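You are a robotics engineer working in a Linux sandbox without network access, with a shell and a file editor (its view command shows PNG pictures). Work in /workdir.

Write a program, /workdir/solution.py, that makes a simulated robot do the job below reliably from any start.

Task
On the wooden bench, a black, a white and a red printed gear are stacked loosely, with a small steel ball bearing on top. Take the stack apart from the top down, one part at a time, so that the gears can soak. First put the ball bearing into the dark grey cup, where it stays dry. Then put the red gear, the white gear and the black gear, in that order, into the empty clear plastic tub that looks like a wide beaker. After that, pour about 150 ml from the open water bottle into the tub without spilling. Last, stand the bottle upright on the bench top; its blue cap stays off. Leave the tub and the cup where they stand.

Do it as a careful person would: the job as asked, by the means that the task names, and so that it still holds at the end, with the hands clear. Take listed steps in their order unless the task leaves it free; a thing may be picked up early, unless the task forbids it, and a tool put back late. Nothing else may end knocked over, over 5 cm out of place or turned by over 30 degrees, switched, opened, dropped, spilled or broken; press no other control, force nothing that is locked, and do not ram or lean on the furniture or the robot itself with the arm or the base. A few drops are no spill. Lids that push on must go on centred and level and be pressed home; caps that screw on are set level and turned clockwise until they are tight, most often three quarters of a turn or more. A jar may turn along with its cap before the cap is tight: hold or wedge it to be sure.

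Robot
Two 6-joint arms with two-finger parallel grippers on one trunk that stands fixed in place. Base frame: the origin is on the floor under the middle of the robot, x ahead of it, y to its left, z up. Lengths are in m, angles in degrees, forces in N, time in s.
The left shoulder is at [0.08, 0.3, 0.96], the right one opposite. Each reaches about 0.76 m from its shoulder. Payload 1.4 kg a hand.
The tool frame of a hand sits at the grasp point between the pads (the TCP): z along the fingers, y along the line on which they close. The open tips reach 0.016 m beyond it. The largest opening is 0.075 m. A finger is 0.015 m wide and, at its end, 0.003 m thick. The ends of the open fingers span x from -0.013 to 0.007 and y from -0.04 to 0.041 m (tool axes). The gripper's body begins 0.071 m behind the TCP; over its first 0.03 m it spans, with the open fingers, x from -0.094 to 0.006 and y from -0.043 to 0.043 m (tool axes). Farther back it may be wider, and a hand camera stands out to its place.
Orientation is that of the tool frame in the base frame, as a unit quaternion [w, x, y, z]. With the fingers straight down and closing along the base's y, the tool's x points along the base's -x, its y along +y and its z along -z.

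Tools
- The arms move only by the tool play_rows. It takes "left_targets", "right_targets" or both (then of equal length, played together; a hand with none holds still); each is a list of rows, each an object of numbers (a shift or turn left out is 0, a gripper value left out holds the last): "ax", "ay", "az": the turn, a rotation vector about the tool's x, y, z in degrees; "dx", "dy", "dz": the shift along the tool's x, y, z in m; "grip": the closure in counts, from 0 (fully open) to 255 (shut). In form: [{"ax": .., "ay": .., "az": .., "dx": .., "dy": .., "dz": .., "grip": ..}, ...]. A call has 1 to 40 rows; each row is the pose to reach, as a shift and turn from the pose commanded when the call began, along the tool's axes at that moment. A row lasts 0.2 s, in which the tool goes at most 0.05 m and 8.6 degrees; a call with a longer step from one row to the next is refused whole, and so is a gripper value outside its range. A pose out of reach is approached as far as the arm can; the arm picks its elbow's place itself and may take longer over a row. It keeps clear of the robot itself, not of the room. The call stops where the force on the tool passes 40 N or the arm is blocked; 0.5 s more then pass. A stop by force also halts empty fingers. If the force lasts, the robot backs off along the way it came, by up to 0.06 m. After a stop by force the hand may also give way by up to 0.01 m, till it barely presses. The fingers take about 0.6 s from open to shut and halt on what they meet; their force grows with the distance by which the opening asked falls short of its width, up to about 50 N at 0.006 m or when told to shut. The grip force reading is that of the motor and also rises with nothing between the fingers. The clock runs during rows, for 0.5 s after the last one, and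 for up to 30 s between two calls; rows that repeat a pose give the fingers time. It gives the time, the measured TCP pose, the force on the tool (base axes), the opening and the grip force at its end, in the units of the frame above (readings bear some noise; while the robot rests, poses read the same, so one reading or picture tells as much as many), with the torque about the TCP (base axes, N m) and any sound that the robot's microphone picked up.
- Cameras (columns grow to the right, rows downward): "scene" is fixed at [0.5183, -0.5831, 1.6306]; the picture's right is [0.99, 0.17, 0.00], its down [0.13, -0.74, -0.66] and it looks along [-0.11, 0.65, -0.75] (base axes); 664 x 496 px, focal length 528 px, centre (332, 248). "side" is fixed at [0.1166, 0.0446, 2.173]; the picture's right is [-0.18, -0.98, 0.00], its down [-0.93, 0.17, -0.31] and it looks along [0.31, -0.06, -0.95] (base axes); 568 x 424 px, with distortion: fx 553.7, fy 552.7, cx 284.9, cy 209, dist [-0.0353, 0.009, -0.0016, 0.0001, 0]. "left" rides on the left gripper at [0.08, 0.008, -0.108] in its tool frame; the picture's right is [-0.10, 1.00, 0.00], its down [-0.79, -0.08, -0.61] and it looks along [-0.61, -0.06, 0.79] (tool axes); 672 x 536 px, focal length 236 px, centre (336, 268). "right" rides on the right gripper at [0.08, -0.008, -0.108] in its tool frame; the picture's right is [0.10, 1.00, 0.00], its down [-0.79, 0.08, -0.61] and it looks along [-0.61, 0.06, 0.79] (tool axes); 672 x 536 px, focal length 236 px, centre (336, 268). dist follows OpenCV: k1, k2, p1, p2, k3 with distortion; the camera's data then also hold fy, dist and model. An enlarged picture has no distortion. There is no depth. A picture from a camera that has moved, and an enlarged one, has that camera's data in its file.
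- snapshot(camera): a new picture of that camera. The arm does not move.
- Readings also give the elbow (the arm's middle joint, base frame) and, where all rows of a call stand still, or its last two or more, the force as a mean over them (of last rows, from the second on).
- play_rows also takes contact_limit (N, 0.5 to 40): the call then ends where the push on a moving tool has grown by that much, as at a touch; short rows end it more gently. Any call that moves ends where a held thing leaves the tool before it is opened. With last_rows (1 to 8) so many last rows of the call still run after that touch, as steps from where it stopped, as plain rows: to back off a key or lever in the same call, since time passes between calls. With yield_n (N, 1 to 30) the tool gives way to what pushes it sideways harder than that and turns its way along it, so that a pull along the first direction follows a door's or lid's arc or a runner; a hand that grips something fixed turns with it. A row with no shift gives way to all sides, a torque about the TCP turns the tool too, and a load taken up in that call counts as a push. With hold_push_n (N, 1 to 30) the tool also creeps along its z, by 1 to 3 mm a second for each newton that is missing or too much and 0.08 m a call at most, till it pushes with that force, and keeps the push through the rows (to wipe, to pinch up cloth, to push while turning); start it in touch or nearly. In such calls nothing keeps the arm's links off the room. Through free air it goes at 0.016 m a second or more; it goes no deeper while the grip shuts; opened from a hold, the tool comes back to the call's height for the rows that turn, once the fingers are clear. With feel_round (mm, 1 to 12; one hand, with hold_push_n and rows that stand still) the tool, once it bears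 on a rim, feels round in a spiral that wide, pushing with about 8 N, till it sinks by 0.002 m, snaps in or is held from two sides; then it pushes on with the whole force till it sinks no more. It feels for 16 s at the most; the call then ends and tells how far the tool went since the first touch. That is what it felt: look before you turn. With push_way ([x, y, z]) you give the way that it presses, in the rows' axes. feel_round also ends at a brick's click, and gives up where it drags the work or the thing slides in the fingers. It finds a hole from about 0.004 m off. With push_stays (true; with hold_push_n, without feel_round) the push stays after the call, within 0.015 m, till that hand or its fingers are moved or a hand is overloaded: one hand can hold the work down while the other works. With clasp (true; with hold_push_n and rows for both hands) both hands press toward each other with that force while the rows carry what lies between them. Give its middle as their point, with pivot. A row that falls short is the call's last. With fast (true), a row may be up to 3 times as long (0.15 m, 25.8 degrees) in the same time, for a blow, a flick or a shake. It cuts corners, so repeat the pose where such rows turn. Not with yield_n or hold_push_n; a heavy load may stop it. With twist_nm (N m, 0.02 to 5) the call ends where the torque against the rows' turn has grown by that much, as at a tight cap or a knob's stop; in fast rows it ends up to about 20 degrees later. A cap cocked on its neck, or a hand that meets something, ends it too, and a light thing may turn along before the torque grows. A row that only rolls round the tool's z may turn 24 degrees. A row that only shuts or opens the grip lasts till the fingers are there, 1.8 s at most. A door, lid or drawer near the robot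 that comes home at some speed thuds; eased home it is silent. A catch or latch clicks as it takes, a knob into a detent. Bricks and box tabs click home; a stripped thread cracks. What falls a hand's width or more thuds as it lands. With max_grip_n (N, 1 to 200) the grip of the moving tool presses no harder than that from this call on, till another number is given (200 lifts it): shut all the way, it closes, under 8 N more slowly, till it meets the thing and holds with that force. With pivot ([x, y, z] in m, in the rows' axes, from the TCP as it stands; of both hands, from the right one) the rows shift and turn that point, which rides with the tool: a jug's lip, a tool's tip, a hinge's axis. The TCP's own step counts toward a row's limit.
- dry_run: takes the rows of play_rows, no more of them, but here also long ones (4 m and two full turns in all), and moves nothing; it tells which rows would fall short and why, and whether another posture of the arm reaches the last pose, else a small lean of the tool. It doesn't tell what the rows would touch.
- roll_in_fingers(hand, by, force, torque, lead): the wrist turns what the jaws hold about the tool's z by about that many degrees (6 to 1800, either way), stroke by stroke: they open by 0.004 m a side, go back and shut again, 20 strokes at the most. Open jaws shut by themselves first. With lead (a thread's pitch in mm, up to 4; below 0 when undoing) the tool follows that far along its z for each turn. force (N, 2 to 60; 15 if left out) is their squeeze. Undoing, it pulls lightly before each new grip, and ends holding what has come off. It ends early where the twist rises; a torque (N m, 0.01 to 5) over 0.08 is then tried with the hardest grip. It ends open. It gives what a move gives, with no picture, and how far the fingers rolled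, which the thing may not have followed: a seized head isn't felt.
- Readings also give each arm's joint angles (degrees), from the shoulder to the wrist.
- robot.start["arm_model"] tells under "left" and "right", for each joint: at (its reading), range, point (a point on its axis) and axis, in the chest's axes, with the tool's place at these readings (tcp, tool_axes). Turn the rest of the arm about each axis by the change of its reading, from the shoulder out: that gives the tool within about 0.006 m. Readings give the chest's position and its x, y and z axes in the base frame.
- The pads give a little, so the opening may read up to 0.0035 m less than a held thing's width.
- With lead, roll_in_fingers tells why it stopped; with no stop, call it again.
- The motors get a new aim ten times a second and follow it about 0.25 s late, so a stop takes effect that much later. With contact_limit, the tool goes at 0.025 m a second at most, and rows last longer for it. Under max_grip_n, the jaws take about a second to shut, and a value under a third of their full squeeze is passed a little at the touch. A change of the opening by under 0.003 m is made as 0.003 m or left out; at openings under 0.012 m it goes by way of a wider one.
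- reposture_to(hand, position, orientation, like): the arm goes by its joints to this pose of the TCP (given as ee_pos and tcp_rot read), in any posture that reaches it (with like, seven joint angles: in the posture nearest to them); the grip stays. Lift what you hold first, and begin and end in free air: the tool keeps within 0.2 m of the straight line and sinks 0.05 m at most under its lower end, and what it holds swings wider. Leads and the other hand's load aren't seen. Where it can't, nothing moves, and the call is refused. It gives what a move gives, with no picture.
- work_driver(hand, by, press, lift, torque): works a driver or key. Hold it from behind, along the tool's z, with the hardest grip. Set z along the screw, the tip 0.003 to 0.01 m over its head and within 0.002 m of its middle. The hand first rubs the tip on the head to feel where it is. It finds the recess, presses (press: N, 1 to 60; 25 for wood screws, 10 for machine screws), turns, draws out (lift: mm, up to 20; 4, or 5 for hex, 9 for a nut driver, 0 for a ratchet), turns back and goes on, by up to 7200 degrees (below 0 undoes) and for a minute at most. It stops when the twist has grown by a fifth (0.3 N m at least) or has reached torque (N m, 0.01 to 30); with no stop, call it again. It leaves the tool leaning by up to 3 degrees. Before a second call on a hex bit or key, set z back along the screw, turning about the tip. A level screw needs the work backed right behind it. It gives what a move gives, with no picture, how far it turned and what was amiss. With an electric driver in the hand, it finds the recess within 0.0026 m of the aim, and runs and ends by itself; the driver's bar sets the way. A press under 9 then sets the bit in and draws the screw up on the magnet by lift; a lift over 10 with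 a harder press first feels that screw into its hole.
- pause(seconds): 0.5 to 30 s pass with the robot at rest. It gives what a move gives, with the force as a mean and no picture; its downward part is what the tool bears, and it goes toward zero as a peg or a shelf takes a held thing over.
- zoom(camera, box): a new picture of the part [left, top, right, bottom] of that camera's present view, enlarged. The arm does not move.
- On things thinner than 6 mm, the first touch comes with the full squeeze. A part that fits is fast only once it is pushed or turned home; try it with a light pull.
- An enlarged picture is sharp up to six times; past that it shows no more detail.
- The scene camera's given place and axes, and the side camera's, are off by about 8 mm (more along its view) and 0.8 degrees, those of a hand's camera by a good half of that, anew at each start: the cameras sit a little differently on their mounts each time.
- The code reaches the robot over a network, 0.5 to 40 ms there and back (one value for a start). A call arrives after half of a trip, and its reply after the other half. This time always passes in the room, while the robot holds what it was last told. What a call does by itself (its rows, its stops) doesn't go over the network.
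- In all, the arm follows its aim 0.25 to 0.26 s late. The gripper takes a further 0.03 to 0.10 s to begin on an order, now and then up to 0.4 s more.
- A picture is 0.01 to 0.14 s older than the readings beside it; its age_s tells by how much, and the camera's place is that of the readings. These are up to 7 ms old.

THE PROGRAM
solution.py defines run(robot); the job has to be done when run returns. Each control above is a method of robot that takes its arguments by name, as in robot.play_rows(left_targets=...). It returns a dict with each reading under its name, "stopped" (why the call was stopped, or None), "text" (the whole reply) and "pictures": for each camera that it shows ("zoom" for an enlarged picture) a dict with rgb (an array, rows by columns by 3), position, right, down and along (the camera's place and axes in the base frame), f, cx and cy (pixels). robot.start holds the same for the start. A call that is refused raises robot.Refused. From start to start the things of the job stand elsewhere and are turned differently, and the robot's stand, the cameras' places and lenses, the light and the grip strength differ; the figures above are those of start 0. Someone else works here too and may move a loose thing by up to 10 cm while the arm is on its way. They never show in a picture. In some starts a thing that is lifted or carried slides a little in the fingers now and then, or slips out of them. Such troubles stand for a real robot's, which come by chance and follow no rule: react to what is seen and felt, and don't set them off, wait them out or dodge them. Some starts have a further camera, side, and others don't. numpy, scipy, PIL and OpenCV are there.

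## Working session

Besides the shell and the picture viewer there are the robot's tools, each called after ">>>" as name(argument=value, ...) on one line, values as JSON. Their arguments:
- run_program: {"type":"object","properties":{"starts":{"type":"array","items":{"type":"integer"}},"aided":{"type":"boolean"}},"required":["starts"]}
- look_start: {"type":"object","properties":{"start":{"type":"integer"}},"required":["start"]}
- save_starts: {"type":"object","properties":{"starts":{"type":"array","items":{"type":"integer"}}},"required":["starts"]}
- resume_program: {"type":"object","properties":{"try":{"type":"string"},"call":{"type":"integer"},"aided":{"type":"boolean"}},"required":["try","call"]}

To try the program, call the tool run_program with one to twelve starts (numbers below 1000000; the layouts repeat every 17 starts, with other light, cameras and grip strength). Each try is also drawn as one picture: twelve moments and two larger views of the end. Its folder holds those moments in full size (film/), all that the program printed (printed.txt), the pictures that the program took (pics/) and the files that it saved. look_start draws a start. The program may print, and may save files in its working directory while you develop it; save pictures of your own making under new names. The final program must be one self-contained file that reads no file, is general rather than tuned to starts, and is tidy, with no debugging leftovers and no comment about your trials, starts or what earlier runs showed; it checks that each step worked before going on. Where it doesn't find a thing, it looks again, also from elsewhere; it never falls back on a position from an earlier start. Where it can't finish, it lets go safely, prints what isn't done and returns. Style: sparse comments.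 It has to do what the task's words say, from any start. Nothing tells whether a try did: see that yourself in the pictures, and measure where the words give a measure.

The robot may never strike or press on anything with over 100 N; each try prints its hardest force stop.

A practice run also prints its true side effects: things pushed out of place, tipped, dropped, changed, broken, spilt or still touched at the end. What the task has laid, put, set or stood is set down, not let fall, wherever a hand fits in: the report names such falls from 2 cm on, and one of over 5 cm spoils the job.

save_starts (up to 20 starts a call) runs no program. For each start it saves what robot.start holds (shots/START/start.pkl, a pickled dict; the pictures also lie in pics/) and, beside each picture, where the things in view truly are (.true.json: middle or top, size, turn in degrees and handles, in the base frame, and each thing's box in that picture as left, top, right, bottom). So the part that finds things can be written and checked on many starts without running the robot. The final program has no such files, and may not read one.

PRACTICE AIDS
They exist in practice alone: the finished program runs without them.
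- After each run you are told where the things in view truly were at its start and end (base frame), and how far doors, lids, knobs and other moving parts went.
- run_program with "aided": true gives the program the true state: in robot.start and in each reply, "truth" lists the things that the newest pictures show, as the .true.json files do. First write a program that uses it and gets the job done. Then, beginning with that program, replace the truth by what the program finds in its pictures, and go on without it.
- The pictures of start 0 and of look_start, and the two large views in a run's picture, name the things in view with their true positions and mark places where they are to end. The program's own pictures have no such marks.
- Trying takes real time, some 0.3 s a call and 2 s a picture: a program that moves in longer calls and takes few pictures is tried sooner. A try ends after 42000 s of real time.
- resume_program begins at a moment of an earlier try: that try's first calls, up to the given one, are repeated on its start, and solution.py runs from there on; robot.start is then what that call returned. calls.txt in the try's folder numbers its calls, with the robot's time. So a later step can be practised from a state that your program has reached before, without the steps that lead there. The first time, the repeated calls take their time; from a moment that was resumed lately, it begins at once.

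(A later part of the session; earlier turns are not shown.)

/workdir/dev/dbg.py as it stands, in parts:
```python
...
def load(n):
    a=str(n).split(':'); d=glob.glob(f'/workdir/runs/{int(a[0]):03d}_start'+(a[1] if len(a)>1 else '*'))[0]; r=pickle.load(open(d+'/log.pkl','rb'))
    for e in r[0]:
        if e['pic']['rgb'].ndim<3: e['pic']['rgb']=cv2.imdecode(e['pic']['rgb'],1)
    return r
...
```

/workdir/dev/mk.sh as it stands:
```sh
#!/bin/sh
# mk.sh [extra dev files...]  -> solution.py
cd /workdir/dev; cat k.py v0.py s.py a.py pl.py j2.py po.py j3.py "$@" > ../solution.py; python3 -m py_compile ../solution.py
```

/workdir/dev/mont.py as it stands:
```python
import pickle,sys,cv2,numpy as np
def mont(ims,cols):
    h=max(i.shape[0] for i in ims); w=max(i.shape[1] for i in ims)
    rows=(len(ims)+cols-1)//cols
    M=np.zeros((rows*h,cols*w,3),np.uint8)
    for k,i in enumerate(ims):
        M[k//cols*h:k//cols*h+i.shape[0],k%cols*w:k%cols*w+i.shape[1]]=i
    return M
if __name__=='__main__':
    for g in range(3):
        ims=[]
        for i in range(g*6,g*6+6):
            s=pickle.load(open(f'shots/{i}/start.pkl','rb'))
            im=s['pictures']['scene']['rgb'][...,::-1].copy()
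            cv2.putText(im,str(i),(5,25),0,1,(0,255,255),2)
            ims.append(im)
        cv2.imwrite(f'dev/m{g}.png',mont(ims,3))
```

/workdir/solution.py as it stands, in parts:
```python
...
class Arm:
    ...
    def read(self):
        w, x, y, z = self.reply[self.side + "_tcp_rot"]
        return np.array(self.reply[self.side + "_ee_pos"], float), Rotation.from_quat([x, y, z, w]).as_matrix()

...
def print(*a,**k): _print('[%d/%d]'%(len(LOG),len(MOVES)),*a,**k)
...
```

```bash
cd /workdir/dev; cat a.py pl.py j2.py
```

```text
# ---------------------------------------------------------------- the arm

SLACK = np.array([0.15, 0.6, 0.3, 0.26, 0.22, 0.2])


class Trouble(Exception):
    """A step can't go on as planned."""


class Slipped(Trouble):
    """The held thing has left the fingers."""


class Lost(Trouble):
    """A thing isn't seen where it was."""


class Moved(Trouble):
    """A thing is seen some way from where it was."""


def zoom_on(robot, camera, view, point, radius):
    """An enlarged picture of the ball of this radius round a point."""
    half = np.clip(view.f * radius / norm(point - view.eye) / view.size[1], 1 / 12, 0.5) * view.size
    middle = np.clip(view.pixel(point), half, view.size - half)
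    box = np.clip(np.round([middle - half, middle + half]), 0, view.size).astype(int)
    return View(robot.zoom(camera=camera, box=box.ravel().tolist())["pictures"]["zoom"])


class Scene:
    """The fixed camera."""

    def __init__(self, robot):
        self.robot, self.camera, self.offset = robot, View(robot.start["pictures"]["scene"]), np.zeros(3)

    def look(self, point, radius):
        return zoom_on(self.robot, "scene", self.camera, point, radius)


def sweep(p0, R0, p1, R1, n=24):
    t = np.linspace(0, 1, n)[:, None]
    return p0 + t * (p1 - p0), R0 @ rotation(t * rotvec(R0.T @ R1))


class Arm:
    """One arm. Its poses are the readings, turned by the lean that its camera last found."""

    def __init__(self, robot, side):
        self.robot, self.side, self.reply = robot, side, robot.start
        self.aim = p, R = self.read()
        self.slack, self.lean, self.shift, self.offset = np.zeros(6), np.eye(3), np.zeros(3), np.zeros(3)
        self.sag = self.goal = self.home = self.way_out = None
        self.load = np.zeros((0, 4))
        self.camera = View(robot.start["pictures"][side])
        self.eye, self.eye_axes = (self.camera.eye - p) @ R, self.camera.axes @ R

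    def read(self):
        w, x, y, z = self.reply[self.side + "_tcp_rot"]
        return np.array(self.reply[self.side + "_ee_pos"], float), Rotation.from_quat([x, y, z, w]).as_matrix()

    def pose(self):
        p, R = self.read()
        return p, self.lean @ R

    def posture(self):
        return joints_for(self.side, *self.pose())[0]

    def width(self):
        return self.reply[self.side + "_gripper_width"]

    def balls(self, q):
        """Balls that cover the arm and what it carries."""
        balls, radii = arm_balls(self.side, q)
        return np.concatenate([balls, place(*tool_pose(self.side, q), self.load[:, :3])], -2), np.r_[radii, self.load[:, 3]]

    def play(self, rows, **options):
        try:
            self.reply = self.robot.play_rows(**{self.side + "_targets": rows}, **options)
        except self.robot.Refused as refusal:
            return str(refusal)
        return self.reply["stopped"] or ("out of reach" in self.reply["text"] and "out of reach")

    def follow(self, qs, pace=1.0, steady=False, **options):
        """Runs along a joint path, leading each joint by its sag and its slack. If steady, the lead changes slowly."""
        here = joints_for(self.side, *self.read())[0]
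        sag = np.clip(joints_for(self.side, *self.aim)[0] - here - SLACK * self.slack, -7, 7)
        self.sag, self.goal = (0.75 * self.sag + 0.25 * sag, self.goal) if steady else (sag, here)
        p, R = tool_pose(self.side, np.array(qs))
        qs = np.r_[[self.goal], joints_for(self.side, p, self.lean.T @ R)[0]]
        p, R = tool_pose(self.side, qs)
        steps = np.maximum(norm(np.diff(p, axis=0)) / 0.03, norm(rotvec(np.swapaxes(R[:-1], 1, 2) @ R[1:])) / 6)
        way = np.r_[0, np.cumsum(steps + 1e-9)]
        t = np.linspace(0, 1, int(np.ceil(1.3 * way[-1] / pace)) + 1)[1:]
        aims = []
        for q in np.array([np.interp(way[-1] * (0.4 * t + 0.6 * t * t * (3 - 2 * t)), way, q) for q in qs.T]).T:
            self.slack, self.goal = np.clip(self.slack + (q - self.goal) / 0.15, -1, 1), q
            aims.append(tool_pose(self.side, q + self.sag + SLACK * self.slack))
        for k in range(0, len(aims), 40):
            p0, R0 = self.aim
            rows = [dict(zip(("dx", "dy", "dz", "ax", "ay", "az"), np.r_[(p - p0) @ R0, rotvec(R0.T @ R)].tolist()))
                    for p, R in aims[k:k + 40]]
            self.aim = aims[k + len(rows) - 1]
            stopped = self.play(rows, **options)
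            if stopped:
                self.aim = self.read()
                raise (Slipped if "held thing" in stopped else Trouble)(f"the {self.side} arm was stopped: {stopped}")

    def slide(self, p, R=None, pace=1.0, **options):
        """Moves in a straight line."""
        p0, R0 = self.pose()
        self.follow(joints_for(self.side, *sweep(p0, R0, p, R0 if R is None else R))[0], pace, **options)

    def settle(self, p, R, within=0.001, pace=0.5, tries=5):
        for _ in range(tries):
            p0, R0 = self.pose()
            if norm(p - p0) < within and norm(rotvec(R0.T @ R)) < 800 * within:
                break
            self.slide(p, R, pace)

    def grip(self, opening, **options):
        self.play([{"grip": int(round(255 * (1 - np.clip(opening / OPEN, 0, 1))))}], **options)
        return self.width()

    def mounted(self, view, p, R):
        view.eye, view.axes = p + R @ (self.eye - self.shift), self.eye_axes @ R.T
        return view

    def look(self, point, radius):
        view = zoom_on(self.robot, self.side, self.mounted(self.camera, *self.pose()), point, radius)
        R = view.axes.T @ self.eye_axes
        return self.mounted(view, view.eye - R @ self.eye, self.lean @ R)

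    def find_fingers(self):
        """Finds how the camera sits on its mount from the fingers' edges."""
        p, R = self.pose()
        view = self.mounted(self.look(p + R @ [0, 0, 0.005], 0.05), np.zeros(3), np.eye(3))
        points, normals = [], []
        for s in (-1, 1):
            y = s * self.width() / 2
            for a, b, out, n in (((-0.008, y, 0.0134), (-0.0276, y, -0.012), (0, -s, 0), 16),
                                 ((0.0065, y + s * 0.0027, 0.015), (0.0065, y + s * 0.0076, -0.012), (0, s, 0), 16),
                                 ((0.0065, y + s * 0.0005, 0.016), (0.0065, y + s * 0.002, 0.016), (1, 0, 1), 5)):
                normal = unit(np.cross(np.subtract(b, a), a - view.eye))
                points += list(np.linspace(a, b, n))
                normals += n * [normal * np.sign(normal @ out)]
        points, normals = np.array(points), np.array(normals)

        def score(x, width):
            at, blur = x[:, None] + points, 4 * width * view.f
            rise = sum(view.sample(image, at + width * normals) - view.sample(image, at - width * normals)
                       for image in (view.layer("light", blur), view.layer("warm", blur))) / 0.8
            return np.nan_to_num(rise / (1 + np.abs(rise))).mean(-1)

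        grid = np.stack(np.meshgrid(*3 * [np.arange(-7, 8) * 0.002]), -1).reshape(-1, 3) - self.shift
        shift, fit = climb(score, grid[np.argmax(score(grid, 0.002))], 3 * [0.001], (0.001, 0.0005, 0.00025))
        if fit > 0.2:
            self.shift = self.shift + shift
        return fit

    def measure(self, shape, guess, reach, depth=0.012, lean=2.0, trust=0.6, least=0.17):
        """Locates an upright thing and learns from its axis how the hand leans."""
        view = self.look(guess + shape.middle * UP, 1.4 * shape.size + reach)
        foot, axes, fit = locate(view, shape, guess, reach=reach, depth=depth, lean=lean)
        middle = foot + shape.middle * axes[:, 2]
        if fit < least or norm(middle - shape.middle * UP - guess) > 1.5 * reach + depth:
            return None
        p = self.read()[0]
        fix = rotation(trust * np.degrees(np.cross(axes[:, 2], UP)))
        self.lean = fix @ self.lean
        return p + fix @ (middle - p) - shape.middle * UP


# ---------------------------------------------------------------- planning

SIZES = {"cup": [(0.036, 0.075)], "tub": [(0.05, 0.075)], "bottle": [(0.033, 0.145), (0.019, 0.188)],
         "black": [(0.03, 0.014)], "white": [(0.026, 0.02)], "red": [(0.022, 0.02)], "bearing": [(0.011, 0.007)]}
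BOTTLE_BALLS = np.array([(0, 0, 0.02, 0.036), (0, 0, 0.055, 0.034), (0, 0, 0.09, 0.034), (0, 0, 0.12, 0.034),
                         (0, 0, 0.15, 0.024), (0, 0, 0.176, 0.018)])
BOTTLE_OUTLINE = np.array([(0.033, z) for z in np.linspace(0, 0.125, 14)]
                          + list(np.linspace((0.0305, 0.134), (0.0135, 0.168), 8)) + [(0.017, 0.17), (0.0135, 0.188)])
PARTS = ("black", "white", "red", "bearing")
LEVEL = {"white": 0.014, "red": 0.034, "bearing": 0.054}
GRIP_HEIGHT = {"black": 0.004, "white": 0.006, "red": 0.006, "bearing": -0.0015}
GAPE = {"black": OPEN, "white": OPEN, "red": 0.068, "bearing": 0.034}
INSIDE = {"cup": (0.029, 0.0328), "tub": (0.0384, 0.0465)}
CORNER = np.array([0.006, 0.0, 0.016])
LIP, NECK = np.array([0.0135, 0.0, 0.188]), np.array([0.0, 0.0, 0.1705])


def over(foot, part, R, up):
    """Where the TCP is when the fingers' lowest corner is this far above its grip on a part."""
    return foot + (GRIP_HEIGHT[part] + up) * UP - R @ CORNER - 0.3 * up * R[..., 2] * [1, 1, 0]


def beside(foot, R, back):
    """Where the TCP is when it is this far short of its grip on the bottle."""
    return foot + (0.095 + 0.15 * back) * UP + (0.005 - back) * unit(R[..., 2] * [1, 1, 0])


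def part_outline(part):
    radius, height = SIZES[part][0]
    return np.concatenate([ring(radius, z, n=16)[0] for z in (0, height)])


def deepest(vessel, points):
    """The lowest height of an origin at which its points (many sets of them) clear a vessel's wall."""
    low, high = INSIDE[vessel]
    out = norm(points[..., :2]) + 0.003
    lowest = np.where(out > high, 0.079, np.interp(out, [low, high], [0.0, 0.075]))
    return (lowest - points[..., 2]).max(-1)


def pour_path(tub, way, spin, hold, tips, spot=(-0.022, 0.0)):
    """Tool poses that tip the bottle, held at the pose hold in its own axes, towards the bearing way.

    Its lip comes over the spot (along and across the way), as low as the bottle and the hand clear the rim.
    """
    tips, way, spin = np.asarray(tips, float), turn(2, way)[..., None, :, :], turn(2, spin)[..., None, :, :]
    R, hand = turn(1, tips), np.r_[finger_points(0.063), PALM[:12, :3] + [-0.01, 0, 0.01]]
    hand = place(np.zeros(3), R @ spin, place(*hold, hand))
    bottle = place(np.zeros(3), R, np.insert(BOTTLE_OUTLINE, 1, 0, axis=1))
    feet = np.c_[spot[0] - np.interp(tips, [0, 20, 55, 75], [0.07, 0.04, 0.012, 0]), spot[1] + 0 * tips, 0 * tips] - R @ LIP
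    rim = 0.08 + np.interp(tips, [45, 74], [0.025, 0])[:, None]
    lift = np.interp(tips, [0, 40], [0.11, 0.05]) - (feet[:, None] + bottle)[..., 2].min(-1)
    for points in (feet[:, None] + bottle, feet[:, None] + hand):
        lift = np.maximum(lift, (rim - np.maximum(norm(points[..., :2]) - 0.053, 0) - points[..., 2]).max(-1))
    feet, R = tub + (way @ (feet + lift[..., None] * UP)[..., None])[..., 0], way @ R @ spin
    return feet + R @ hold[0], R @ hold[1]


class Bench:
    """Knows where the things stand, as the scene camera sees them; each arm adds its own offset."""

    def __init__(self, robot):
        self.robot, self.scene = robot, Scene(robot)
        self.arms = [Arm(robot, "left"), Arm(robot, "right")]
        self.at, self.fits, self.done, self.back = {}, {}, {}, None

    def other(self, arm):
        return self.arms[arm is self.arms[0]]

    # -- free space

    def posts(self, arm, skip=()):
        """The bench, the low and the tall clutter at its back, and the job's things."""
        back = self.back or 0.6
        posts = [(0.6, 0, 5, BENCH), (back + 5, 0, 5, BENCH + 0.045), (back + 5.13, 0, 5, BENCH + 0.35)]
        posts += [(x, y, r, z + h) for name, (x, y, z) in self.at.items() if name not in skip for r, h in SIZES[name]]
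        return posts + np.insert(arm.offset, 2, 0)

    def room(self, arm, q, skip=(), opening=None, within=(), loaded=True):
        """Free space round the arm at many postures. The fingers may come close to the things within."""
        other, balls = self.other(arm), arm.balls(q) if loaded else arm_balls(arm.side, q)
        fingers = place(*tool_pose(arm.side, q), finger_points(opening or arm.width()))
        return np.min([gap_to_posts(*balls, self.posts(arm, skip)),
                       gap_to_balls(*balls, *other.balls(other.posture())) - 0.06,
                       gap_to_posts(fingers, 0, self.posts(arm, (*skip, *within))[1 if within else 0:])], 0)

    def rate_poses(self, arm, p, R, **options):
        """Scores choices of a row of poses by their free space and by the joints' reserve."""
        q, margin = joints_for(arm.side, p, R)
        room, margin = self.room(arm, q, loaded=False, **options).min(-1), margin.min(-1)
        return np.minimum(room, 0.02) + 5 * np.minimum(room - 0.008, 0) + 0.001 * np.minimum(margin, 10) - (margin < 0)

    def travel(self, arm, p, R, pace=1.0):
        q, margin = joints_for(arm.side, p, R)
        path = margin > -3 and route(arm.side, arm.posture(), q, lambda q: self.room(arm, q), 0.025)
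        if not path:
            raise Trouble(f"no way for the {arm.side} arm")
        arm.follow(np.concatenate([line(a, b, 1.0) for a, b in zip(path, path[1:])]), pace)

    def park(self, arm):
        if arm.way_out:
            (opening, p), arm.way_out = arm.way_out, None
            arm.grip(opening)
            arm.slide(p, pace=0.5)
        s = 1 if arm.side == "left" else -1
        p, arm.lean = np.array([0.28, 0.4 * s, 1.0]), np.eye(3)
        if norm(arm.pose()[0] - p) > 0.03:
            self.travel(arm, p, facing(10 * s, 20))

    def watch(self, arm, point, elevation, bearing, avoid=None):
        """Brings a hand's camera to a free place from which it looks at a point, best along this bearing."""
        aside, raised, lower, distance = choices(np.arange(-70, 71, 10), [0, 5], [0, 4, 8, 12], [0.34, 0.38, 0.42, 0.46])
        R, point = facing(bearing + aside, 75 - elevation + lower + raised), point + arm.offset
        eye = point - distance[:, None] * (turn(2, bearing + aside) @ turn(1, elevation - lower))[..., 0]
        p = eye - R @ arm.eye
        score = self.rate_poses(arm, p[:, None], R[:, None]) - 0.001 * (raised + lower) - 0.0003 * np.abs(aside)
        sight = np.linspace(eye, point, 12, axis=1)[:, :-2]
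        score += np.minimum(gap_to_posts(sight, 0, self.posts(arm, ("tub",))[1:]), 0.05) - 0.03 * distance
        if avoid:
            score += 3 * np.minimum(gap_to_balls(*arm_balls(arm.side, joints_for(arm.side, p, R)[0]), *avoid), 0.085)
        i = np.argmax(score)
        self.travel(arm, p[i], R[i], 0.7 if arm.home else 1.0)

    # -- finding

    def spot(self, camera, name, guess, reach):
        """Fits a thing near a guess and on its level. Gives the fit's score and the foot."""
        shape, guess = SHAPES[name], guess + camera.offset
        view = camera.look(guess + shape.middle * UP, 1.3 * shape.size + reach)
        lean = 1.0 if camera is self.scene else 3.0
        foot, axes, fit = locate(view, shape, guess, reach=reach, depth=0.012 * lean, lean=lean)
        ray = foot + shape.middle * axes[:, 2] - view.eye
        foot = view.eye + ray * (guess[2] + shape.middle - view.eye[2]) / ray[2] - shape.middle * UP - camera.offset
        return (fit if self.plausible(name, foot, view) else 0.0), foot

    def plausible(self, name, foot, view):
        if foot[0] > (self.back or 0.72) + 0.05:
            return False
        if name not in PARTS:
            return True
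        if "cup" in self.at and norm(np.cross(self.at["cup"] + 0.06 * UP - view.eye, unit(foot - view.eye))) < 0.025:
            return False
        return all(norm((foot - self.at[n])[:2]) > SIZES[n][0][0] for n in self.at if n not in PARTS)

    def hunt(self, camera, name):
        """The likeliest places of a thing in all that a camera sees."""
        middle = self.at.get(name, np.array([0.55, 0, BENCH])) * [1, 1, 0] + BENCH * UP + camera.offset
        if name == "bearing":
            views = (camera.look(middle + [x, y, 0], 0.11) for x, y in zip(*choices((0, -0.15, 0.15), (0, 0.17, -0.17))))
        else:
            views = [camera.look(middle, 10)]
        z = middle[2] + (0 if name == "bearing" else LEVEL.get(name, 0))
        for view in views:
            feet = [foot - camera.offset for foot in search(view, SHAPES[name], z, 8)]
            yield from [foot for foot in feet if self.plausible(name, foot, view)][:1 if name == "bearing" else 3]

    def cameras(self, arms, point):
        """The scene camera, then the hands' cameras from where they are and from above the point."""
        yield self.scene
        for arm in arms:
            if arm.home:
                yield arm
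            for elevation, aside in ((55, 0), (40, 35)):
                self.watch(arm, point, elevation, bearing_of(point - shoulder(arm.side)) + aside)
                yield arm
            if not arm.home:
                self.park(arm)

    def find(self, name, guesses=(), arms=None):
        """Finds a thing where it is expected, else anywhere in view, else from elsewhere."""
        guesses = [self.at[name], *guesses] if name in self.at else list(guesses)
        point = guesses[0] if guesses else np.array([0.53, 0.15 if name == "cup" else -0.12, BENCH])
        least, best = LEAST_FIT[name], (0.0, None)
        for camera in self.cameras(arms or self.arms[::1 if point[1] > 0 else -1], point):
            good = max(least, 0.7 * self.fits.get(name, 0.4))
            for places, reach in ((guesses, 0.02), (self.hunt(camera, name), 0.008)):
                for guess in places:
                    best = max(best, self.spot(camera, name, guess, reach), key=lambda found: found[0])
                    if best[0] > max(good, 0.3):
                        break
                if best[0] > good:
                    break
            if best[0] > least:
                self.fits[name], self.at[name] = best
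                return
        raise Trouble(f"the {name} can't be found")

    def survey(self):
        """Finds all that is still needed or may be in the way."""
        for name in ("cup", "tub", "bottle"):
            self.find(name)
        gears = [name for name in ("red", "white", "black") if name not in self.done]
        if gears:
            self.find(gears[0])
            top = self.at[gears[0]] * [1, 1, 0] + BENCH * UP
            self.back = self.back or top[0] + 0.13
            for name in gears[1:]:
                beneath = top + LEVEL.get(name, 0) * UP
                if name not in self.at or norm(self.at[name] - beneath) < 0.005:
                    self.at[name] = beneath
                else:
                    self.at[name] = max((self.spot(self.scene, name, guess, 0.01) for guess in (self.at[name], beneath)),
                                        key=lambda found: found[0])[1]
            if "bearing" not in self.done:
                self.find("bearing", [self.at["red"] + 0.02 * UP])
        for arm in self.arms:
            self.park(arm)

    def sight(self, arm, name, reach, **options):
        """Measures a thing with a hand's camera. A small surprise is the arm's offset, a large one a move."""
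        foot = arm.measure(SHAPES[name], self.at[name] + arm.offset, reach, **options)
        if foot is None:
            raise Lost(f"the {arm.side} camera doesn't see the {name}")
        if not arm.offset.any():
            for each in self.arms:
                each.offset = foot - self.at[name]
        elif norm(foot - self.at[name] - arm.offset) < 0.025:
            arm.offset = foot - self.at[name]
        else:
            self.at[name] = foot - arm.offset
            raise Moved(f"the {name} isn't where it was expected")
        return foot
```

```bash
cd /workdir/dev; cat po.py j3.py hook.py lm.py dbg.py mv.py
```

```text
# ---------------------------------------------------------------- pouring

LEVELS = np.arange(0.004, 0.0601, 0.0005)


class Pour:
    """Tips the bottle over the tub while the other hand's camera watches."""

    def __init__(self, arm, watcher, tub, hold, way, spin):
        self.arm, self.watcher, self.tub, self.hold, self.way, self.spin = arm, watcher, tub, hold, way, spin
        self.tip, self.seen = 0.0, None

    def poses(self, tips):
        return pour_path(self.tub, self.way, self.spin, self.hold, tips)

    def tip_to(self, tip, pace, steady=False):
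        p, R = self.poses(np.linspace(self.tip, tip, int(abs(tip - self.tip) / 2) + 2)[1:])
        self.tip = tip
        self.arm.follow(joints_for(self.arm.side, p, R)[0], pace, steady)

    def aim(self):
        """Tips the bottle part way and corrects its pose till its neck is seen where it belongs over the tub."""
        for tip, reach, trust in ((45, 0.05, 0.8), (54, 0.02, 0.7), (70, 0.012, 0.0)):
            self.tip_to(tip, 0.5)
            p, tool = self.arm.pose()
            R = tool @ self.hold[1].T
            neck = self.seen + p + R @ (NECK - self.hold[0]) - self.tub
            view = self.watcher.look(neck - 0.02 * R[:, 2], 0.05 + reach)
            found, axes, fit = locate(view, SHAPES["neck"], neck, R, reach=reach, depth=0.008, lean=1 + 5 * trust)
            print('aim', tip, 'neck %.2f' % fit, ((found - neck) * 1000).round(1), np.degrees(np.cross(R[:, 2], axes[:, 2])), TRUE[NAMES['bottle']].get('tilt') if TRUE else '')
            if fit > 0.14:
                ray, sure = unit(found - view.eye), np.interp(fit, [0.18, 0.3], [0.2, 0.8])
                found = view.eye + ray * (sure * norm(found - view.eye) + (1 - sure) * norm(neck - view.eye))
                R = rotation(trust * np.degrees(np.cross(R[:, 2], axes[:, 2]))) @ R
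                self.hold = self.hold[0], R.T @ tool
                self.tub = p + R @ (NECK - self.hold[0]) - (found - self.seen)
        self.tip_to(72, 0.5)

    def look(self):
        """The colour of the tub's far wall at each level, and the brightness of its inside."""
        view = self.watcher.look(self.seen + 0.045 * UP, 0.085)
        R = turn(2, bearing_of(view.eye - self.seen))
        wall = np.array([ring(np.interp(z, [0.003, 0.075], INSIDE["tub"]), z, 100, 260, 90)[0] for z in LEVELS])
        inside = np.array([ring(r, z, n=60)[0] for r, z in zip(*choices((0.01, 0.02, 0.03), (0.01, 0.025, 0.04, 0.05)))])
        return (view.sample(view.layer("warm", 1.2), place(self.seen, R, wall)),
                view.sample(view.layer("light", 1.2), place(self.seen, R, inside)))

    def level(self, wall, dry):
        rise = (wall[6:] - wall[:-6]) / 0.15
        rise = np.minimum(rise, rise - (dry[6:] - dry[:-6]) / 0.15)
        strength = np.nan_to_num(rise / (1 + np.abs(rise))).mean(1)
        return LEVELS[3:-3][np.argmax(strength)], strength.max()

    def fill(self):
        self.tip_to(74, 0.5, True)
        dry, last = self.look()
        onset = None
        while self.tip < (100 if onset is None else min(onset + 10.5, 100)):
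            self.tip_to(self.tip + (1.2 if onset is None else 0.6), 1.0, True)
            wall, inside = self.look()
            stir, last = np.mean(np.abs(inside - last) > 0.25), inside
            if onset is None and stir > 0.02:
                onset = self.tip
            level, strength = self.level(wall, dry)
            STATE.setdefault('fill', []).append((self.tip, stir, level, strength))
            if onset and strength > 0.15 and 0.041 < level < 0.048 and self.tip > onset + 6:
                break
        self.tip_to(70, 1.3, True)
        self.look()
        self.arm.robot.pause(seconds=1.5)
        print('onset', onset, 'end', STATE['fill'][-1], self.level(self.look()[0], dry))


# ---------------------------------------------------------------- the job

class Job(Bench):

    def plan_grasp(self, arm, part):
        foot = self.at[part] + arm.offset
        pile = [name for name in PARTS if name in self.at and norm((self.at[name] - self.at[part])[:2]) < 0.03]
        straight = bearing_of(foot - shoulder(arm.side))
        heading, tilt = choices(straight + np.arange(-80, 81, 5), np.arange(20, 56, 2.5))
        R = facing(heading, tilt)
        stops = np.stack([over(foot, part, R, up) for up in (0, 0.035, 0.065)], 1)
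        score = self.rate_poses(arm, stops, R[:, None], opening=GAPE[part], within=pile)
        score -= 0.0004 * np.abs(tilt - 25) + 0.00004 * np.abs(heading - straight)
        i = np.argmax(score)
        return score[i], R[i]

    def plan_release(self, arm, part, vessel, held):
        """The pose at which the held outline comes nearest to what lies in the vessel."""
        foot = self.at[vessel] + arm.offset
        opening = 2 * SIZES[part][0][0] + 0.005
        tilts, aheads = np.arange(10, 56, 2.5), np.arange(-0.016, 0.0161, 0.002)
        R = facing(0, tilts)
        starts = aheads[:, None, None] * [1, 0, 0] - R @ CORNER
        starts[..., 2] = 0
        z = deepest(vessel, place(starts, R, np.r_[finger_points(opening), held]))
        best = np.argmin(z + 0.05 * np.abs(aheads)[:, None], 0), np.arange(len(tilts))
        rest = 0.003 + sum(SIZES[name][0][1] for name, into in self.done.items() if into == vessel)
        fall = z[best] + (held @ np.swapaxes(R, 1, 2))[..., 2].min(-1) - rest
        spots = starts[best] + (z[best] - np.minimum(fall, 0))[:, None] * UP
        straight = bearing_of(foot - shoulder(arm.side))
        heading, k = choices(straight + np.arange(-80, 81, 5), np.arange(len(tilts)))
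        R, spots = facing(heading, tilts[k]), (turn(2, heading) @ spots[k, :, None])[..., 0]
        stops = np.stack([foot + spots, foot + spots * [1, 1, 0] + 0.135 * UP], 1)
        score = self.rate_poses(arm, stops, R[:, None], opening=opening, within=(vessel,), skip=(part,))
        slant = np.degrees(np.arccos(np.clip(unit(held[16] - held[0]) @ np.swapaxes(R, 1, 2) @ UP, -1, 1)))
        score -= np.maximum(fall[k], 0) + 5 * np.maximum(fall[k] - 0.04, 0)
        score -= 0.0003 * slant + 0.00004 * np.abs(heading - straight)
        i = np.argmax(score)
        return score[i], spots[i], R[i]

    def plan_move(self, part, vessel):
        plans = []
        for arm in self.arms:
            score, R = self.plan_grasp(arm, part)
            held = (part_outline(part) - over(np.zeros(3), part, R, 0)) @ R
            plans.append((score + self.plan_release(arm, part, vessel, held)[0], arm, R))
        score, arm, R = max(plans, key=lambda plan: plan[0])
        if score < -0.5:
            raise Trouble(f"no arm can take the {part} to the {vessel}")
        return arm, R

    def close_on(self, arm, name, force, balls):
        """Grips a thing that is covered by these balls."""
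        p, R = arm.pose()
        arm.grip(0, max_grip_n=force)
        self.check_hold(arm, name)
        arm.home, arm.load = (name, p, R), np.c_[(balls[:, :3] - p) @ R, balls[:, 3]]

    def check_hold(self, arm, name):
        if not -0.008 < arm.width() - 2 * SIZES[name][0][0] < 0.002:
            raise Slipped(f"the fingers don't hold the {name}")

    def take(self, arm, part, R):
        """Grips a part and lifts it. Gives its outline in the tool's axes."""
        radius, height = SIZES[part][0]
        arm.grip(GAPE[part])
        self.travel(arm, over(self.at[part] + arm.offset, part, R, 0.065), R)
        for up, reach in ((0.035, 0.05), (0.014, 0.012), (0, 0.008), (0, 0.006)):
            foot = self.sight(arm, part, reach, depth=max(0.012, 0.7 * reach), lean=3.0 if reach > 0.02 else 2.0,
                              trust=0.6 if part == "bearing" else 0.3)
            arm.way_out = GAPE[part], over(foot, part, R, 0.065)
            arm.settle(over(foot, part, R, up), R, 0.001 if up < 0.02 else 0.003, tries=3)
        self.close_on(arm, part, 20, np.r_[foot + height / 2 * UP, radius + 0.003][None])
        _, p, gripped = arm.home
        arm.slide(p + 0.025 * UP, gripped, 0.5)
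        arm.slide(arm.way_out[1], gripped, 0.5)
        self.check_hold(arm, part)
        arm.way_out = None
        return (part_outline(part) + foot - p) @ gripped

    def come_over(self, arm, part, vessel, held):
        """Carries a part to just above its vessel, which is sought anew if it isn't there."""
        for _ in range(4):
            score, spot, R = self.plan_release(arm, part, vessel, held)
            if score < -0.5:
                break
            self.travel(arm, self.at[vessel] + arm.offset + spot * [1, 1, 0] + 0.135 * UP, R, 0.7)
            try:
                foot = self.sight(arm, vessel, 0.04, lean=3.0)
                arm.settle(foot + np.r_[spot[:2], 0.115], R, 0.0015, tries=3)
                return self.sight(arm, vessel, 0.012), spot, R
            except Moved:
                continue
            except Lost:
                self.find(vessel, arms=[arm])
        raise Trouble(f"the {arm.side} hand doesn't get over the {vessel}")

    def put(self, arm, part, vessel, held):
        foot, spot, R = self.come_over(arm, part, vessel, held)
        arm.settle(foot + np.r_[spot[:2], 0.095], R, 0.0015, tries=3)
        closer = arm.measure(SHAPES[vessel], foot, 0.005, depth=0.004, trust=0, least=0.25)
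        foot = foot if closer is None else closer
        arm.way_out = 2 * SIZES[part][0][0] + 0.005, foot + np.r_[spot[:2], 0.135]
        arm.settle(foot + spot, R, 0.0015, tries=3)
        self.check_hold(arm, part)
        self.done[part] = vessel

    def move_part(self, part, vessel):
        self.survey()
        arm, R = self.plan_move(part, vessel)
        held = self.take(arm, part, R)
        home = self.at.pop(part)
        try:
            self.put(arm, part, vessel, held)
        except Trouble:
            self.at[part] = home
            raise
        arm.home, arm.load = None, arm.load[:0]
        self.park(arm)

    def plan_bottle(self, arm):
        foot = self.at["bottle"] + arm.offset
        straight = bearing_of(foot - shoulder(arm.side))
        heading, tilt = choices(straight + np.arange(-70, 71, 5), [62, 65, 68, 71, 74])
        R = facing(heading, tilt)
        stops = np.stack([beside(foot, R, back) for back in (0.09, 0.045, 0)] + [beside(foot + 0.11 * UP, R, 0)], 1)
        score = self.rate_poses(arm, stops, R[:, None], opening=OPEN, skip=("bottle",))
        score -= 0.0005 * np.abs(tilt - 68) + 0.00005 * np.abs(heading - straight)
        i = np.argmax(score)
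        R = facing(0, tilt[i])
        return score[i] + self.plan_pour(arm, (beside(0, R, 0), R))[0], arm, facing(heading[i], tilt[i])

    def take_bottle(self, arm, R):
        """Grips the bottle and lifts it. Gives the tool's pose in the bottle's axes."""
        arm.grip(OPEN)
        self.travel(arm, beside(self.at["bottle"] + arm.offset, R, 0.09) + 0.02 * UP, R)
        for back, reach, trust in ((0.07, 0.04, 0.7), (0.05, 0.012, 0.5), (0.03, 0.01, 0), (0, 0.008, 0)):
            foot = self.sight(arm, "bottle", reach, lean=3.0 if reach > 0.02 else 1.5, trust=trust, least=0.14)
            arm.way_out = OPEN, beside(foot, R, 0.09)
            arm.settle(beside(foot, R, back), R, 0.0015 if back < 0.06 else 0.004, tries=3)
        self.close_on(arm, "bottle", 30, BOTTLE_BALLS + np.r_[foot, 0])
        _, p, R = arm.home
        for up in (0.04, 0.04, 0.11):
            arm.slide(p + up * UP, R, 0.4)
            self.check_hold(arm, "bottle")
        arm.way_out = None
        axes = turn(2, -bearing_of(R[:, 2]))
        return axes @ (p - foot), axes @ R

    def set_down(self, arm):
        """Sets what the hand holds down where it came from, and lets go."""
        name, p, R = arm.home
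        here = arm.pose()[0]
        top = max(here[2], p[2] + 0.11)
        for stop in (np.r_[here[:2], top], np.r_[p[:2], top])[2 * (norm((here - p)[:2]) < 0.02):]:
            arm.slide(stop, R if stop[0] == p[0] else None, 0.5)
        arm.look(p, 0.15)
        arm.settle(p + 0.015 * UP, R, 0.003, tries=2)
        if name == "bottle":
            arm.way_out = OPEN, p + beside(0, R, 0.09) - beside(0, R, 0)
            for depth in (0.012, 0.02, 0.028):
                arm.slide(p - depth * UP, R, 0.3)
                if arm.pose()[0][2] > p[2] - depth + 0.006:
                    break
        else:
            arm.way_out = GAPE[name], p + 0.065 * UP
            arm.settle(p, R, tries=2)
        arm.look(p, 0.15)
        arm.home, arm.load = None, arm.load[:0]

    def plan_pour(self, arm, hold):
        """The bearing of the pour and the hand's turn about the bottle."""
        s = 1 if arm.side == "right" else -1
        way, spin = choices(s * np.arange(30, 151, 10), s * np.arange(-60, 21, 5))
        tub = self.at["tub"] + arm.offset
        p, R = pour_path(tub, way, spin, hold, [0, 20, 40, 55, 70, 80, 90, 100])
        bottle = place(p, R, (np.r_[BOTTLE_BALLS[:, :3], [1.1 * NECK]] - hold[0]) @ hold[1])
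        room = gap_to_posts(bottle[..., :-1, :], BOTTLE_BALLS[:, 3], self.posts(arm, ("bottle", "tub"))).min(-1)
        margin = joints_for(arm.side, p, R)[1].min(-1)
        score = self.rate_poses(arm, p, R, opening=0.063, skip=("bottle", "tub")) + 3 * np.minimum(room - 0.02, 0)
        score += 0.001 * np.minimum(margin, 12) - (bottle[:, -2, -1, 2] - tub[2] - 0.1)
        score -= 0.0001 * np.abs(way - 90 * s) + 0.0002 * np.abs(spin)
        i = np.argmax(score)
        return score[i], way[i], spin[i]

    def water(self):
        """Takes the bottle, pours what is still wanted and stands the bottle down again."""
        self.survey()
        score, arm, R = max(map(self.plan_bottle, self.arms), key=lambda plan: plan[0])
        if score < -0.5:
            raise Trouble("no arm can take the bottle")
        hold = self.take_bottle(arm, R)
        home, watcher = self.at.pop("bottle"), self.other(arm)
        try:
            pour = self.line_up(arm, watcher, hold)
            try:
                pour.aim()
                pour.fill()
                self.done["water"] = "tub"
            finally:
                pour.tip_to(0, 0.5)
        finally:
            self.at["bottle"] = home
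        self.park(watcher)
        self.set_down(arm)
        self.park(arm)

    def line_up(self, arm, watcher, hold):
        """Carries the bottle to the tub and brings the other hand's camera to watch."""
        for _ in range(4):
            score, *plan = self.plan_pour(arm, hold)
            if score < -0.5:
                break
            pour = Pour(arm, watcher, self.at["tub"] + arm.offset, hold, *plan)
            arm.slide(*(pose[0] for pose in pour.poses([0])), 0.5)
            balls, radii = arm.balls(joints_for(arm.side, *pour.poses([0, 30, 60, 90]))[0])
            self.watch(watcher, self.at["tub"] + 0.04 * UP, 42, pour.way + 180, (balls.reshape(-1, 3), np.tile(radii, 4)))
            pour.seen = watcher.measure(SHAPES["tub"], self.at["tub"] + watcher.offset, 0.045, 0.025, 3.5, 1.0, 0.12)
            if pour.seen is not None:
                return pour
            self.park(watcher)
            self.find("tub", arms=[watcher])
            self.park(watcher)
        raise Trouble("the bottle can't be lined up with the tub")

    def prepare(self):
        for arm in self.arms:
            arm.slide(arm.pose()[0] + [-0.04, 0, 0.06], pace=0.5)
            self.park(arm)
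            arm.find_fingers()

    def recover(self, slipped):
        for arm in sorted(self.arms, key=lambda arm: bool(arm.home)):
            if arm.home and not slipped:
                self.set_down(arm)
            arm.home, arm.load = None, arm.load[:0]
            self.park(arm)

    def attempt(self, step, *arguments):
        """Runs a step; after trouble the hands let go safely and it begins anew."""
        for _ in range(6):
            try:
                step(*arguments)
                return True
            except Trouble as trouble:
                print(trouble)
                self.recover(isinstance(trouble, Slipped))
        return False


def run(robot):
    job = Job(robot)
    job.prepare()
    for part in PARTS[::-1]:
        if not job.attempt(job.move_part, part, "cup" if part == "bearing" else "tub"):
            return
    job.attempt(job.water)
    job.survey()


# ---- dev hook
import pickle, traceback, sys, time
np.set_printoptions(precision=1, suppress=True, linewidth=200)
NAMES={'bearing':'ball bearing','red':'red printed gear','white':'white printed gear','black':'black printed gear','cup':'grey bead cup','tub':'clear soak tub','bottle':'distilled water bottle','cap':'lid'}
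LOG=[];MOVES=[];TRUE={};TAG=[''];LAST=[None];NOTE=[];STATE={}
def slim(r): return {k:v for k,v in r.items() if k not in('pictures','truth')}
def true_foot(n):
    t=TRUE[NAMES[n]]; return np.r_[t['centre'][:2],t['foot_top_z'][0]]
def where():
    f=sys._getframe(2); out=[]; name=''
    while f:
        if f.f_code.co_name in('find','survey','take','come_over','put','take_bottle','set_down','line_up','aim','fill','park','find_fingers','recover','hunt'): out.append(f.f_code.co_name)
        name=name or (f.f_code.co_name not in('run','_run') and (f.f_locals.get('name') or f.f_locals.get('part'))) or ''
        f=f.f_back
    return (out[0] if out else '')+' '+(name if isinstance(name,str) else '')
def flush():
    v=LAST[0]; LAST[0]=None
    if v is not None: e=LOG[-1]; e['pic']=dict(e['pic'],position=v.eye,right=v.axes[0],down=v.axes[1],along=v.axes[2])
class Spy:
    def __init__(s,r):
        s.r=r; s.start=r.start; s.Refused=r.Refused; s.last=r.start; s.note(r.start)
    def note(s,r):
        for t in r.get('truth') or []: TRUE[t['name']]=t
    def __getattr__(s,name):
        f=getattr(s.r,name)
        def call(**kw):
            r=f(**kw); s.note(r)
            if name in('zoom','snapshot'):
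                pic=r['pictures']['zoom' if name=='zoom' else kw['camera']]
                flush(); pic=dict(pic); w=where(); pic['rgb']=cv2.imencode('.png',pic['rgb'])[1] if w.startswith('fill') else cv2.imencode('.jpg',pic['rgb'],[cv2.IMWRITE_JPEG_QUALITY,98,cv2.IMWRITE_JPEG_SAMPLING_FACTOR,cv2.IMWRITE_JPEG_SAMPLING_FACTOR_444])[1]
                LOG.append(dict(tag=w,wall=time.time(),cam=kw['camera'],pic=pic,T=dict(TRUE),read=slim(s.last),clock=r.get('clock'),call=len(MOVES)+len(LOG)))
            else:
                s.last=r; MOVES.append((name,kw,slim(r),where()))
            return r
        return call
_zoom_on=zoom_on
def zoom_on(*a):
    v=_zoom_on(*a); LOG[-1]['view']=(v.eye,v.axes); LAST[0]=v; return v
_locate=locate
def locate(view,shape,foot,*a,**k):
    r=_locate(view,shape,foot,*a,**k); n=[k for k,v in SHAPES.items() if v is shape][0]
    LOG[-1].setdefault('fits',[]).append((n,foot,*r)); return r
_print=print
def print(*a,**k): _print('[%d/%d]'%(len(LOG),len(MOVES)),*a,**k)
_run=run
def run(robot):
    t0=time.process_time()
    try: _run(Spy(robot))
    except Exception: print(traceback.format_exc()[-1500:])
    finally:
        flush()
        pickle.dump((LOG,MOVES,STATE),open('log.pkl','wb')); print('cpu %.0f clock %.0f'%(time.process_time()-t0,MOVES[-1][2]['clock']))
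# lm.py run[:start] -> list; lm.py run cols scale idx... -> a.png (fits drawn with +)
import sys
exec(open('/workdir/solution.py').read().split('# ---- dev hook')[0]); exec(open('/workdir/dev/dbg.py').read())
np.set_printoptions(precision=0,suppress=True,linewidth=200)
L=load(sys.argv[1])[0]
if len(sys.argv) in(2,4):
    a,b=map(int,sys.argv[2:]) if len(sys.argv)==4 else (0,999); last=None
    for i,e in list(enumerate(L))[a:b]:
        k=e['cam'][0]+':'+e['tag']
        if k!=last: print('|',i,k,end=' ')
        last=k; print(*['%.0f'%(100*f[4])+('(%.0f)'%(1000*norm(f[2]-f[1])) if norm(f[2]-f[1])>.006 else '') for f in e.get('fits',[])] or '-',end=' ')
    sys.exit()
cols,sc=int(sys.argv[2]),float(sys.argv[3]); ims=[]
for a in sys.argv[4:]:
    i=int(a.strip('+')); im=L[i]['pic']['rgb'][...,::-1].copy()
    if '+' in a:
        for n,g,f,A,s in L[i].get('fits',[]): draw(View(L[i]['pic']),SHAPES[n],f,A,im)
    if L[i]['cam']!='scene' and L[i]['pic']['down'][2]>0: im=im[::-1,::-1].copy()
    if sc!=1: im=cv2.resize(im,None,fx=sc,fy=sc,interpolation=cv2.INTER_AREA)
    cv2.putText(im,f"{i} {L[i]['cam']} {L[i]['tag']}",(3,14),0,0.5,(0,255,255),1); ims.append(im)
cv2.imwrite('/workdir/dev/a.png',mont(ims,cols))
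import sys,glob,pickle,time,json
sys.path.insert(0,'/workdir/dev')
from mont import mont
def load(n):
    a=str(n).split(':'); d=glob.glob(f'/workdir/runs/{int(a[0]):03d}_start'+(a[1] if len(a)>1 else '*'))[0]; r=pickle.load(open(d+'/log.pkl','rb'))
    for e in r[0]:
        if e['pic']['rgb'].ndim<3: e['pic']['rgb']=cv2.imdecode(e['pic']['rgb'],1)
    return r
def draw(view,shape,foot,axes,im=None,col=(0,255,0)):
    if im is None: im=view.rgb[...,::-1].copy()
    to=(view.eye-foot)@axes; eye=np.array([norm(to[:2]),0,to[2]]); R=axes@turn(2,bearing_of(to))
    for pts,*_ in shape.build(eye):
        for u,v in view.pixel(place(foot,R,pts)): cv2.circle(im,(int((u-.5)*16),int((v-.5)*16)),14,col,-1,cv2.LINE_AA,4)
    return im
def leanof(axes): return np.degrees([-axes[1,2],axes[0,2]])
def truefoot(e,n):
    t=e['T'][n]; return np.r_[t['centre'][:2],t['foot_top_z'][0]]
def dims(v,build,mid,foot,axes,p0,sp=.001,widths=(.002,.001,.0005,.00025),n=150):
    def sc(X,w): return np.array([Shape(lambda e:build(e,*r[5:]),mid,0,0).rate(v,(foot+mid*axes[:,2]+r[:3])[None],(axes@turn(0,r[3])@turn(1,r[4]))[None],w)[0] for r in X])
    y,s=climb(sc,np.r_[np.zeros(5),p0],[.001]*3+[.4,.4]+[sp]*len(p0),widths,n,7)
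    A=axes@turn(0,y[3])@turn(1,y[4]); return foot+mid*axes[:,2]+y[:3]-mid*A[:,2],A,y[5:],s
def side(v,foot,axes,r0,r1,z0,z1,s,step=.01):
    to=(v.eye-foot)@axes; R=axes@turn(2,bearing_of(to))
    r,z=np.meshgrid(np.arange(r0,r1,1/s),np.arange(z1,z0,-1/s))
    c=np.abs(r)/norm(to[:2]); P=np.stack([np.abs(r)*c,r*np.sqrt(1-c*c),z],-1)@R.T+foot
    uv=(v.pixel(P)-.5).astype(np.float32); im=cv2.remap(v.rgb[...,::-1],uv,None,cv2.INTER_CUBIC); ov=im.copy()
    for t in np.arange(-.2,.2,step):
        x=int(round((t-r0)*s));y=int(round((z1-t)*s)); cv2.line(ov,(x,0),(x,3000),(0,255,0));cv2.line(ov,(0,y),(3000,y),(0,255,0))
    im=cv2.addWeighted(im,.8,ov,.2,0)
    for t in np.arange(-.2,.2,step):
        x=int(round((t-r0)*s));y=int(round((z1-t)*s)); cv2.putText(im,'%d'%round(t*1000),(x+1,10),0,.35,(0,255,255)); cv2.putText(im,'%d'%round(t*1000),(1,y-1),0,.35,(0,255,255))
    return im
def show(ims,cols,f='/workdir/dev/a.png',sc=1):
    M=mont(ims,cols)
    if sc!=1: M=cv2.resize(M,None,fx=sc,fy=sc,interpolation=cv2.INTER_AREA)
    cv2.imwrite(f,M)
import sys,pickle,glob,numpy as np
exec(open('/workdir/dev/k.py').read()); exec(open('/workdir/dev/dbg.py').read())
np.set_printoptions(precision=3,suppress=True,linewidth=220)
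L,M=load(sys.argv[1])[:2]; a,b=(int(sys.argv[2]),int(sys.argv[3])) if len(sys.argv)>2 else (0,999)
for i,(name,kw,r,tag) in enumerate(M):
    if not a<=i<b: continue
    h='left' if 'left_targets' in kw else 'right'; rows=kw.get(h+'_targets',[])
    t=r['text'].split('\n')[0][:230] if len(sys.argv)>4 else ''
    print(i,tag,h[0],len(rows),'t%.0f'%r['clock'],np.array(r[h+'_ee_pos']),np.array(r[h+'_joint angles']).round(0),np.array(r[h+'_ft_force']).round(0),r[h+'_gripper_width'],r['stopped'] or '',t)
```

```bash
cd /workdir/dev; ./mk.sh hook.py; python lm.py 16:42; echo; python lm.py 16:42 3 0.7 70 71 72 73 74 76; ls ../runs/016_start42; cat ../runs/016_start42/printed.txt | tail -20
```

```text
| 0 l:find_fingers  - | 1 r:find_fingers  - | 2 s:hunt cup - | 3 s:find cup 40 | 4 s:hunt tub - | 5 s:find tub 43(6) | 6 s:hunt bottle - | 7 s:find bottle 39(8) | 8 s:hunt red - | 9 s:find red 27(11) 28(6) 8 | 12 s:find bearing 52(7) | 13 l:take bearing 46(9) 46 44 36 | 17 l:come_over cup 46 39 | 19 l:put bearing 35 | 20 s:find cup 39 | 21 s:find tub 41(7) | 22 s:find bottle 38(7) | 23 s:find red 35 | 24 r:take red 41(11) 43 45 46 | 28 r:come_over tub 50(11) 45 | 30 r:put red 42 | 31 s:find cup 39 | 32 s:find tub 37 | 33 s:find bottle 38(7) | 34 s:find white 37(21) | 35 r:take white 53 54 56 57 | 39 r:come_over tub 42(9) 40 | 41 r:put white 46 | 42 s:find cup 39 | 43 s:find tub 34 | 44 s:find bottle 38(7) | 45 s:find black 49 | 46 r:take black 48(9) 50 50 49 | 50 r:come_over tub 40(13) 39 | 52 r:put black 40 | 53 s:find cup 39 | 54 s:find tub 35(7) | 55 s:find bottle 38(7) | 56 r:take_bottle bottle 30(14) 31 31 31 | 60 l:line_up  24(10) | 61 l:aim  28 26 21 | 64 l:fill  - - - - - - - - - - - - - - - - - - - - - - - - - - | 90 r:set_down bottle - - | 92 s:find cup 39 | 93 s:find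 tub 21(46) | 94 s:hunt tub - | 95 s:find tub 21(30) 7(19) 6 | 98 s:find bottle 38(12) 
calls.txt
film
film.png
log.pkl
pics
printed.txt
solution.py
[62/118] aim 45 neck 0.28 [-2.7  1.8  3.4] [-1.2  1.5 -1.2] 43
[63/119] aim 54 neck 0.26 [0.  3.4 0.8] [ 0.2 -0.2  0.2] 52
[64/120] aim 70 neck 0.21 [0.3 2.  0.3] [ 0.4 -0.3  0.7] 68
[90/147] onset 80.00000000000001 end (90.79999999999991, np.float64(0.21388888888888888), np.float64(0.049500000000000044), np.float32(0.1955624)) (np.float64(0.052000000000000046), np.float32(0.12665612))
[99/156] cpu 105 clock 313
```

View /workdir/dev/a.png

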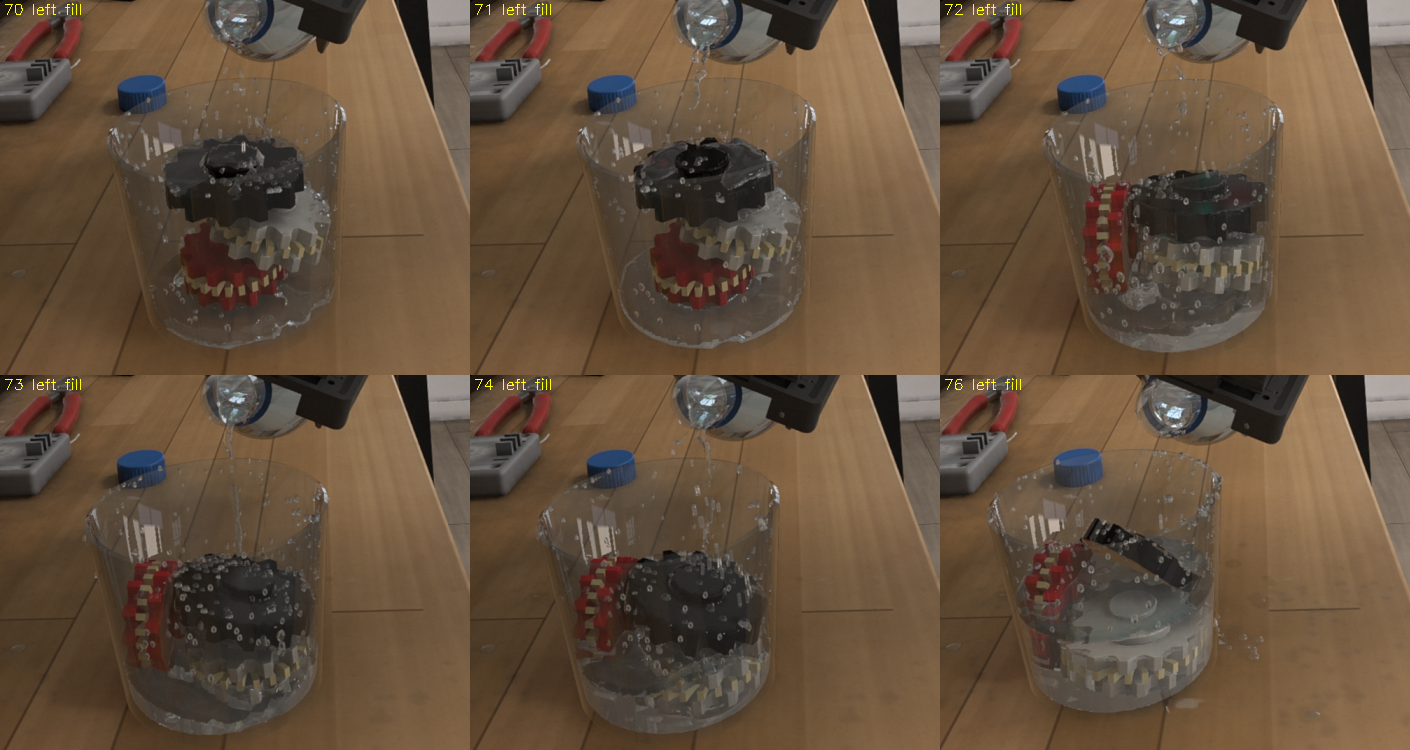

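```bash
cd /workdir/dev; cat > t18.py <<'E'
import sys
exec(open('/workdir/solution.py').read().split('# ---- dev hook')[0]); exec(open('/workdir/dev/dbg.py').read())
np.set_printoptions(precision=0,suppress=True,linewidth=200)
L=load(sys.argv[1])[0]
N={'red':'red printed gear','white':'white printed gear','black':'black printed gear','tub':'clear soak tub','bottle':'distilled water bottle'}
t0=None
for i,e in enumerate(L):
    if e['tag'].split()[0] in('fill','aim','line_up','set_down') or i==len(L)-1:
        T=e['T']; c=np.array(T[N['tub']]['centre']); t0=c if t0 is None else t0
        print(i,e['tag'][:4],'%.1f'%e['clock'],'w%.0f'%(e.get('wall',0)-L[0].get('wall',0)),'tub',(c-t0)*1000,*[f"{n[0]}{(np.array(T[N[n]]['centre'])-np.r_[c[:2],.85])*1000}{T[N[n]].get('tilt','')}" for n in('red','white','black','bottle')])
E
python t18.py 16:42; python lm.py 16:42 3 0.7 78 82 86 88 89 93
```

```text
Traceback (most recent call last):
  File "/workdir/dev/t18.py", line 10, in <module>
    print(i,e['tag'][:4],'%.1f'%e['clock'],'w%.0f'%(e.get('wall',0)-L[0].get('wall',0)),'tub',(c-t0)*1000,*[f"{n[0]}{(np.array(T[N[n]]['centre'])-np.r_[c[:2],.85])*1000}{T[N[n]].get('tilt','')}" for n in('red','white','black','bottle')])
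                         ~~~~~~^~~~~~~~~~~
TypeError: must be real number, not NoneType
```

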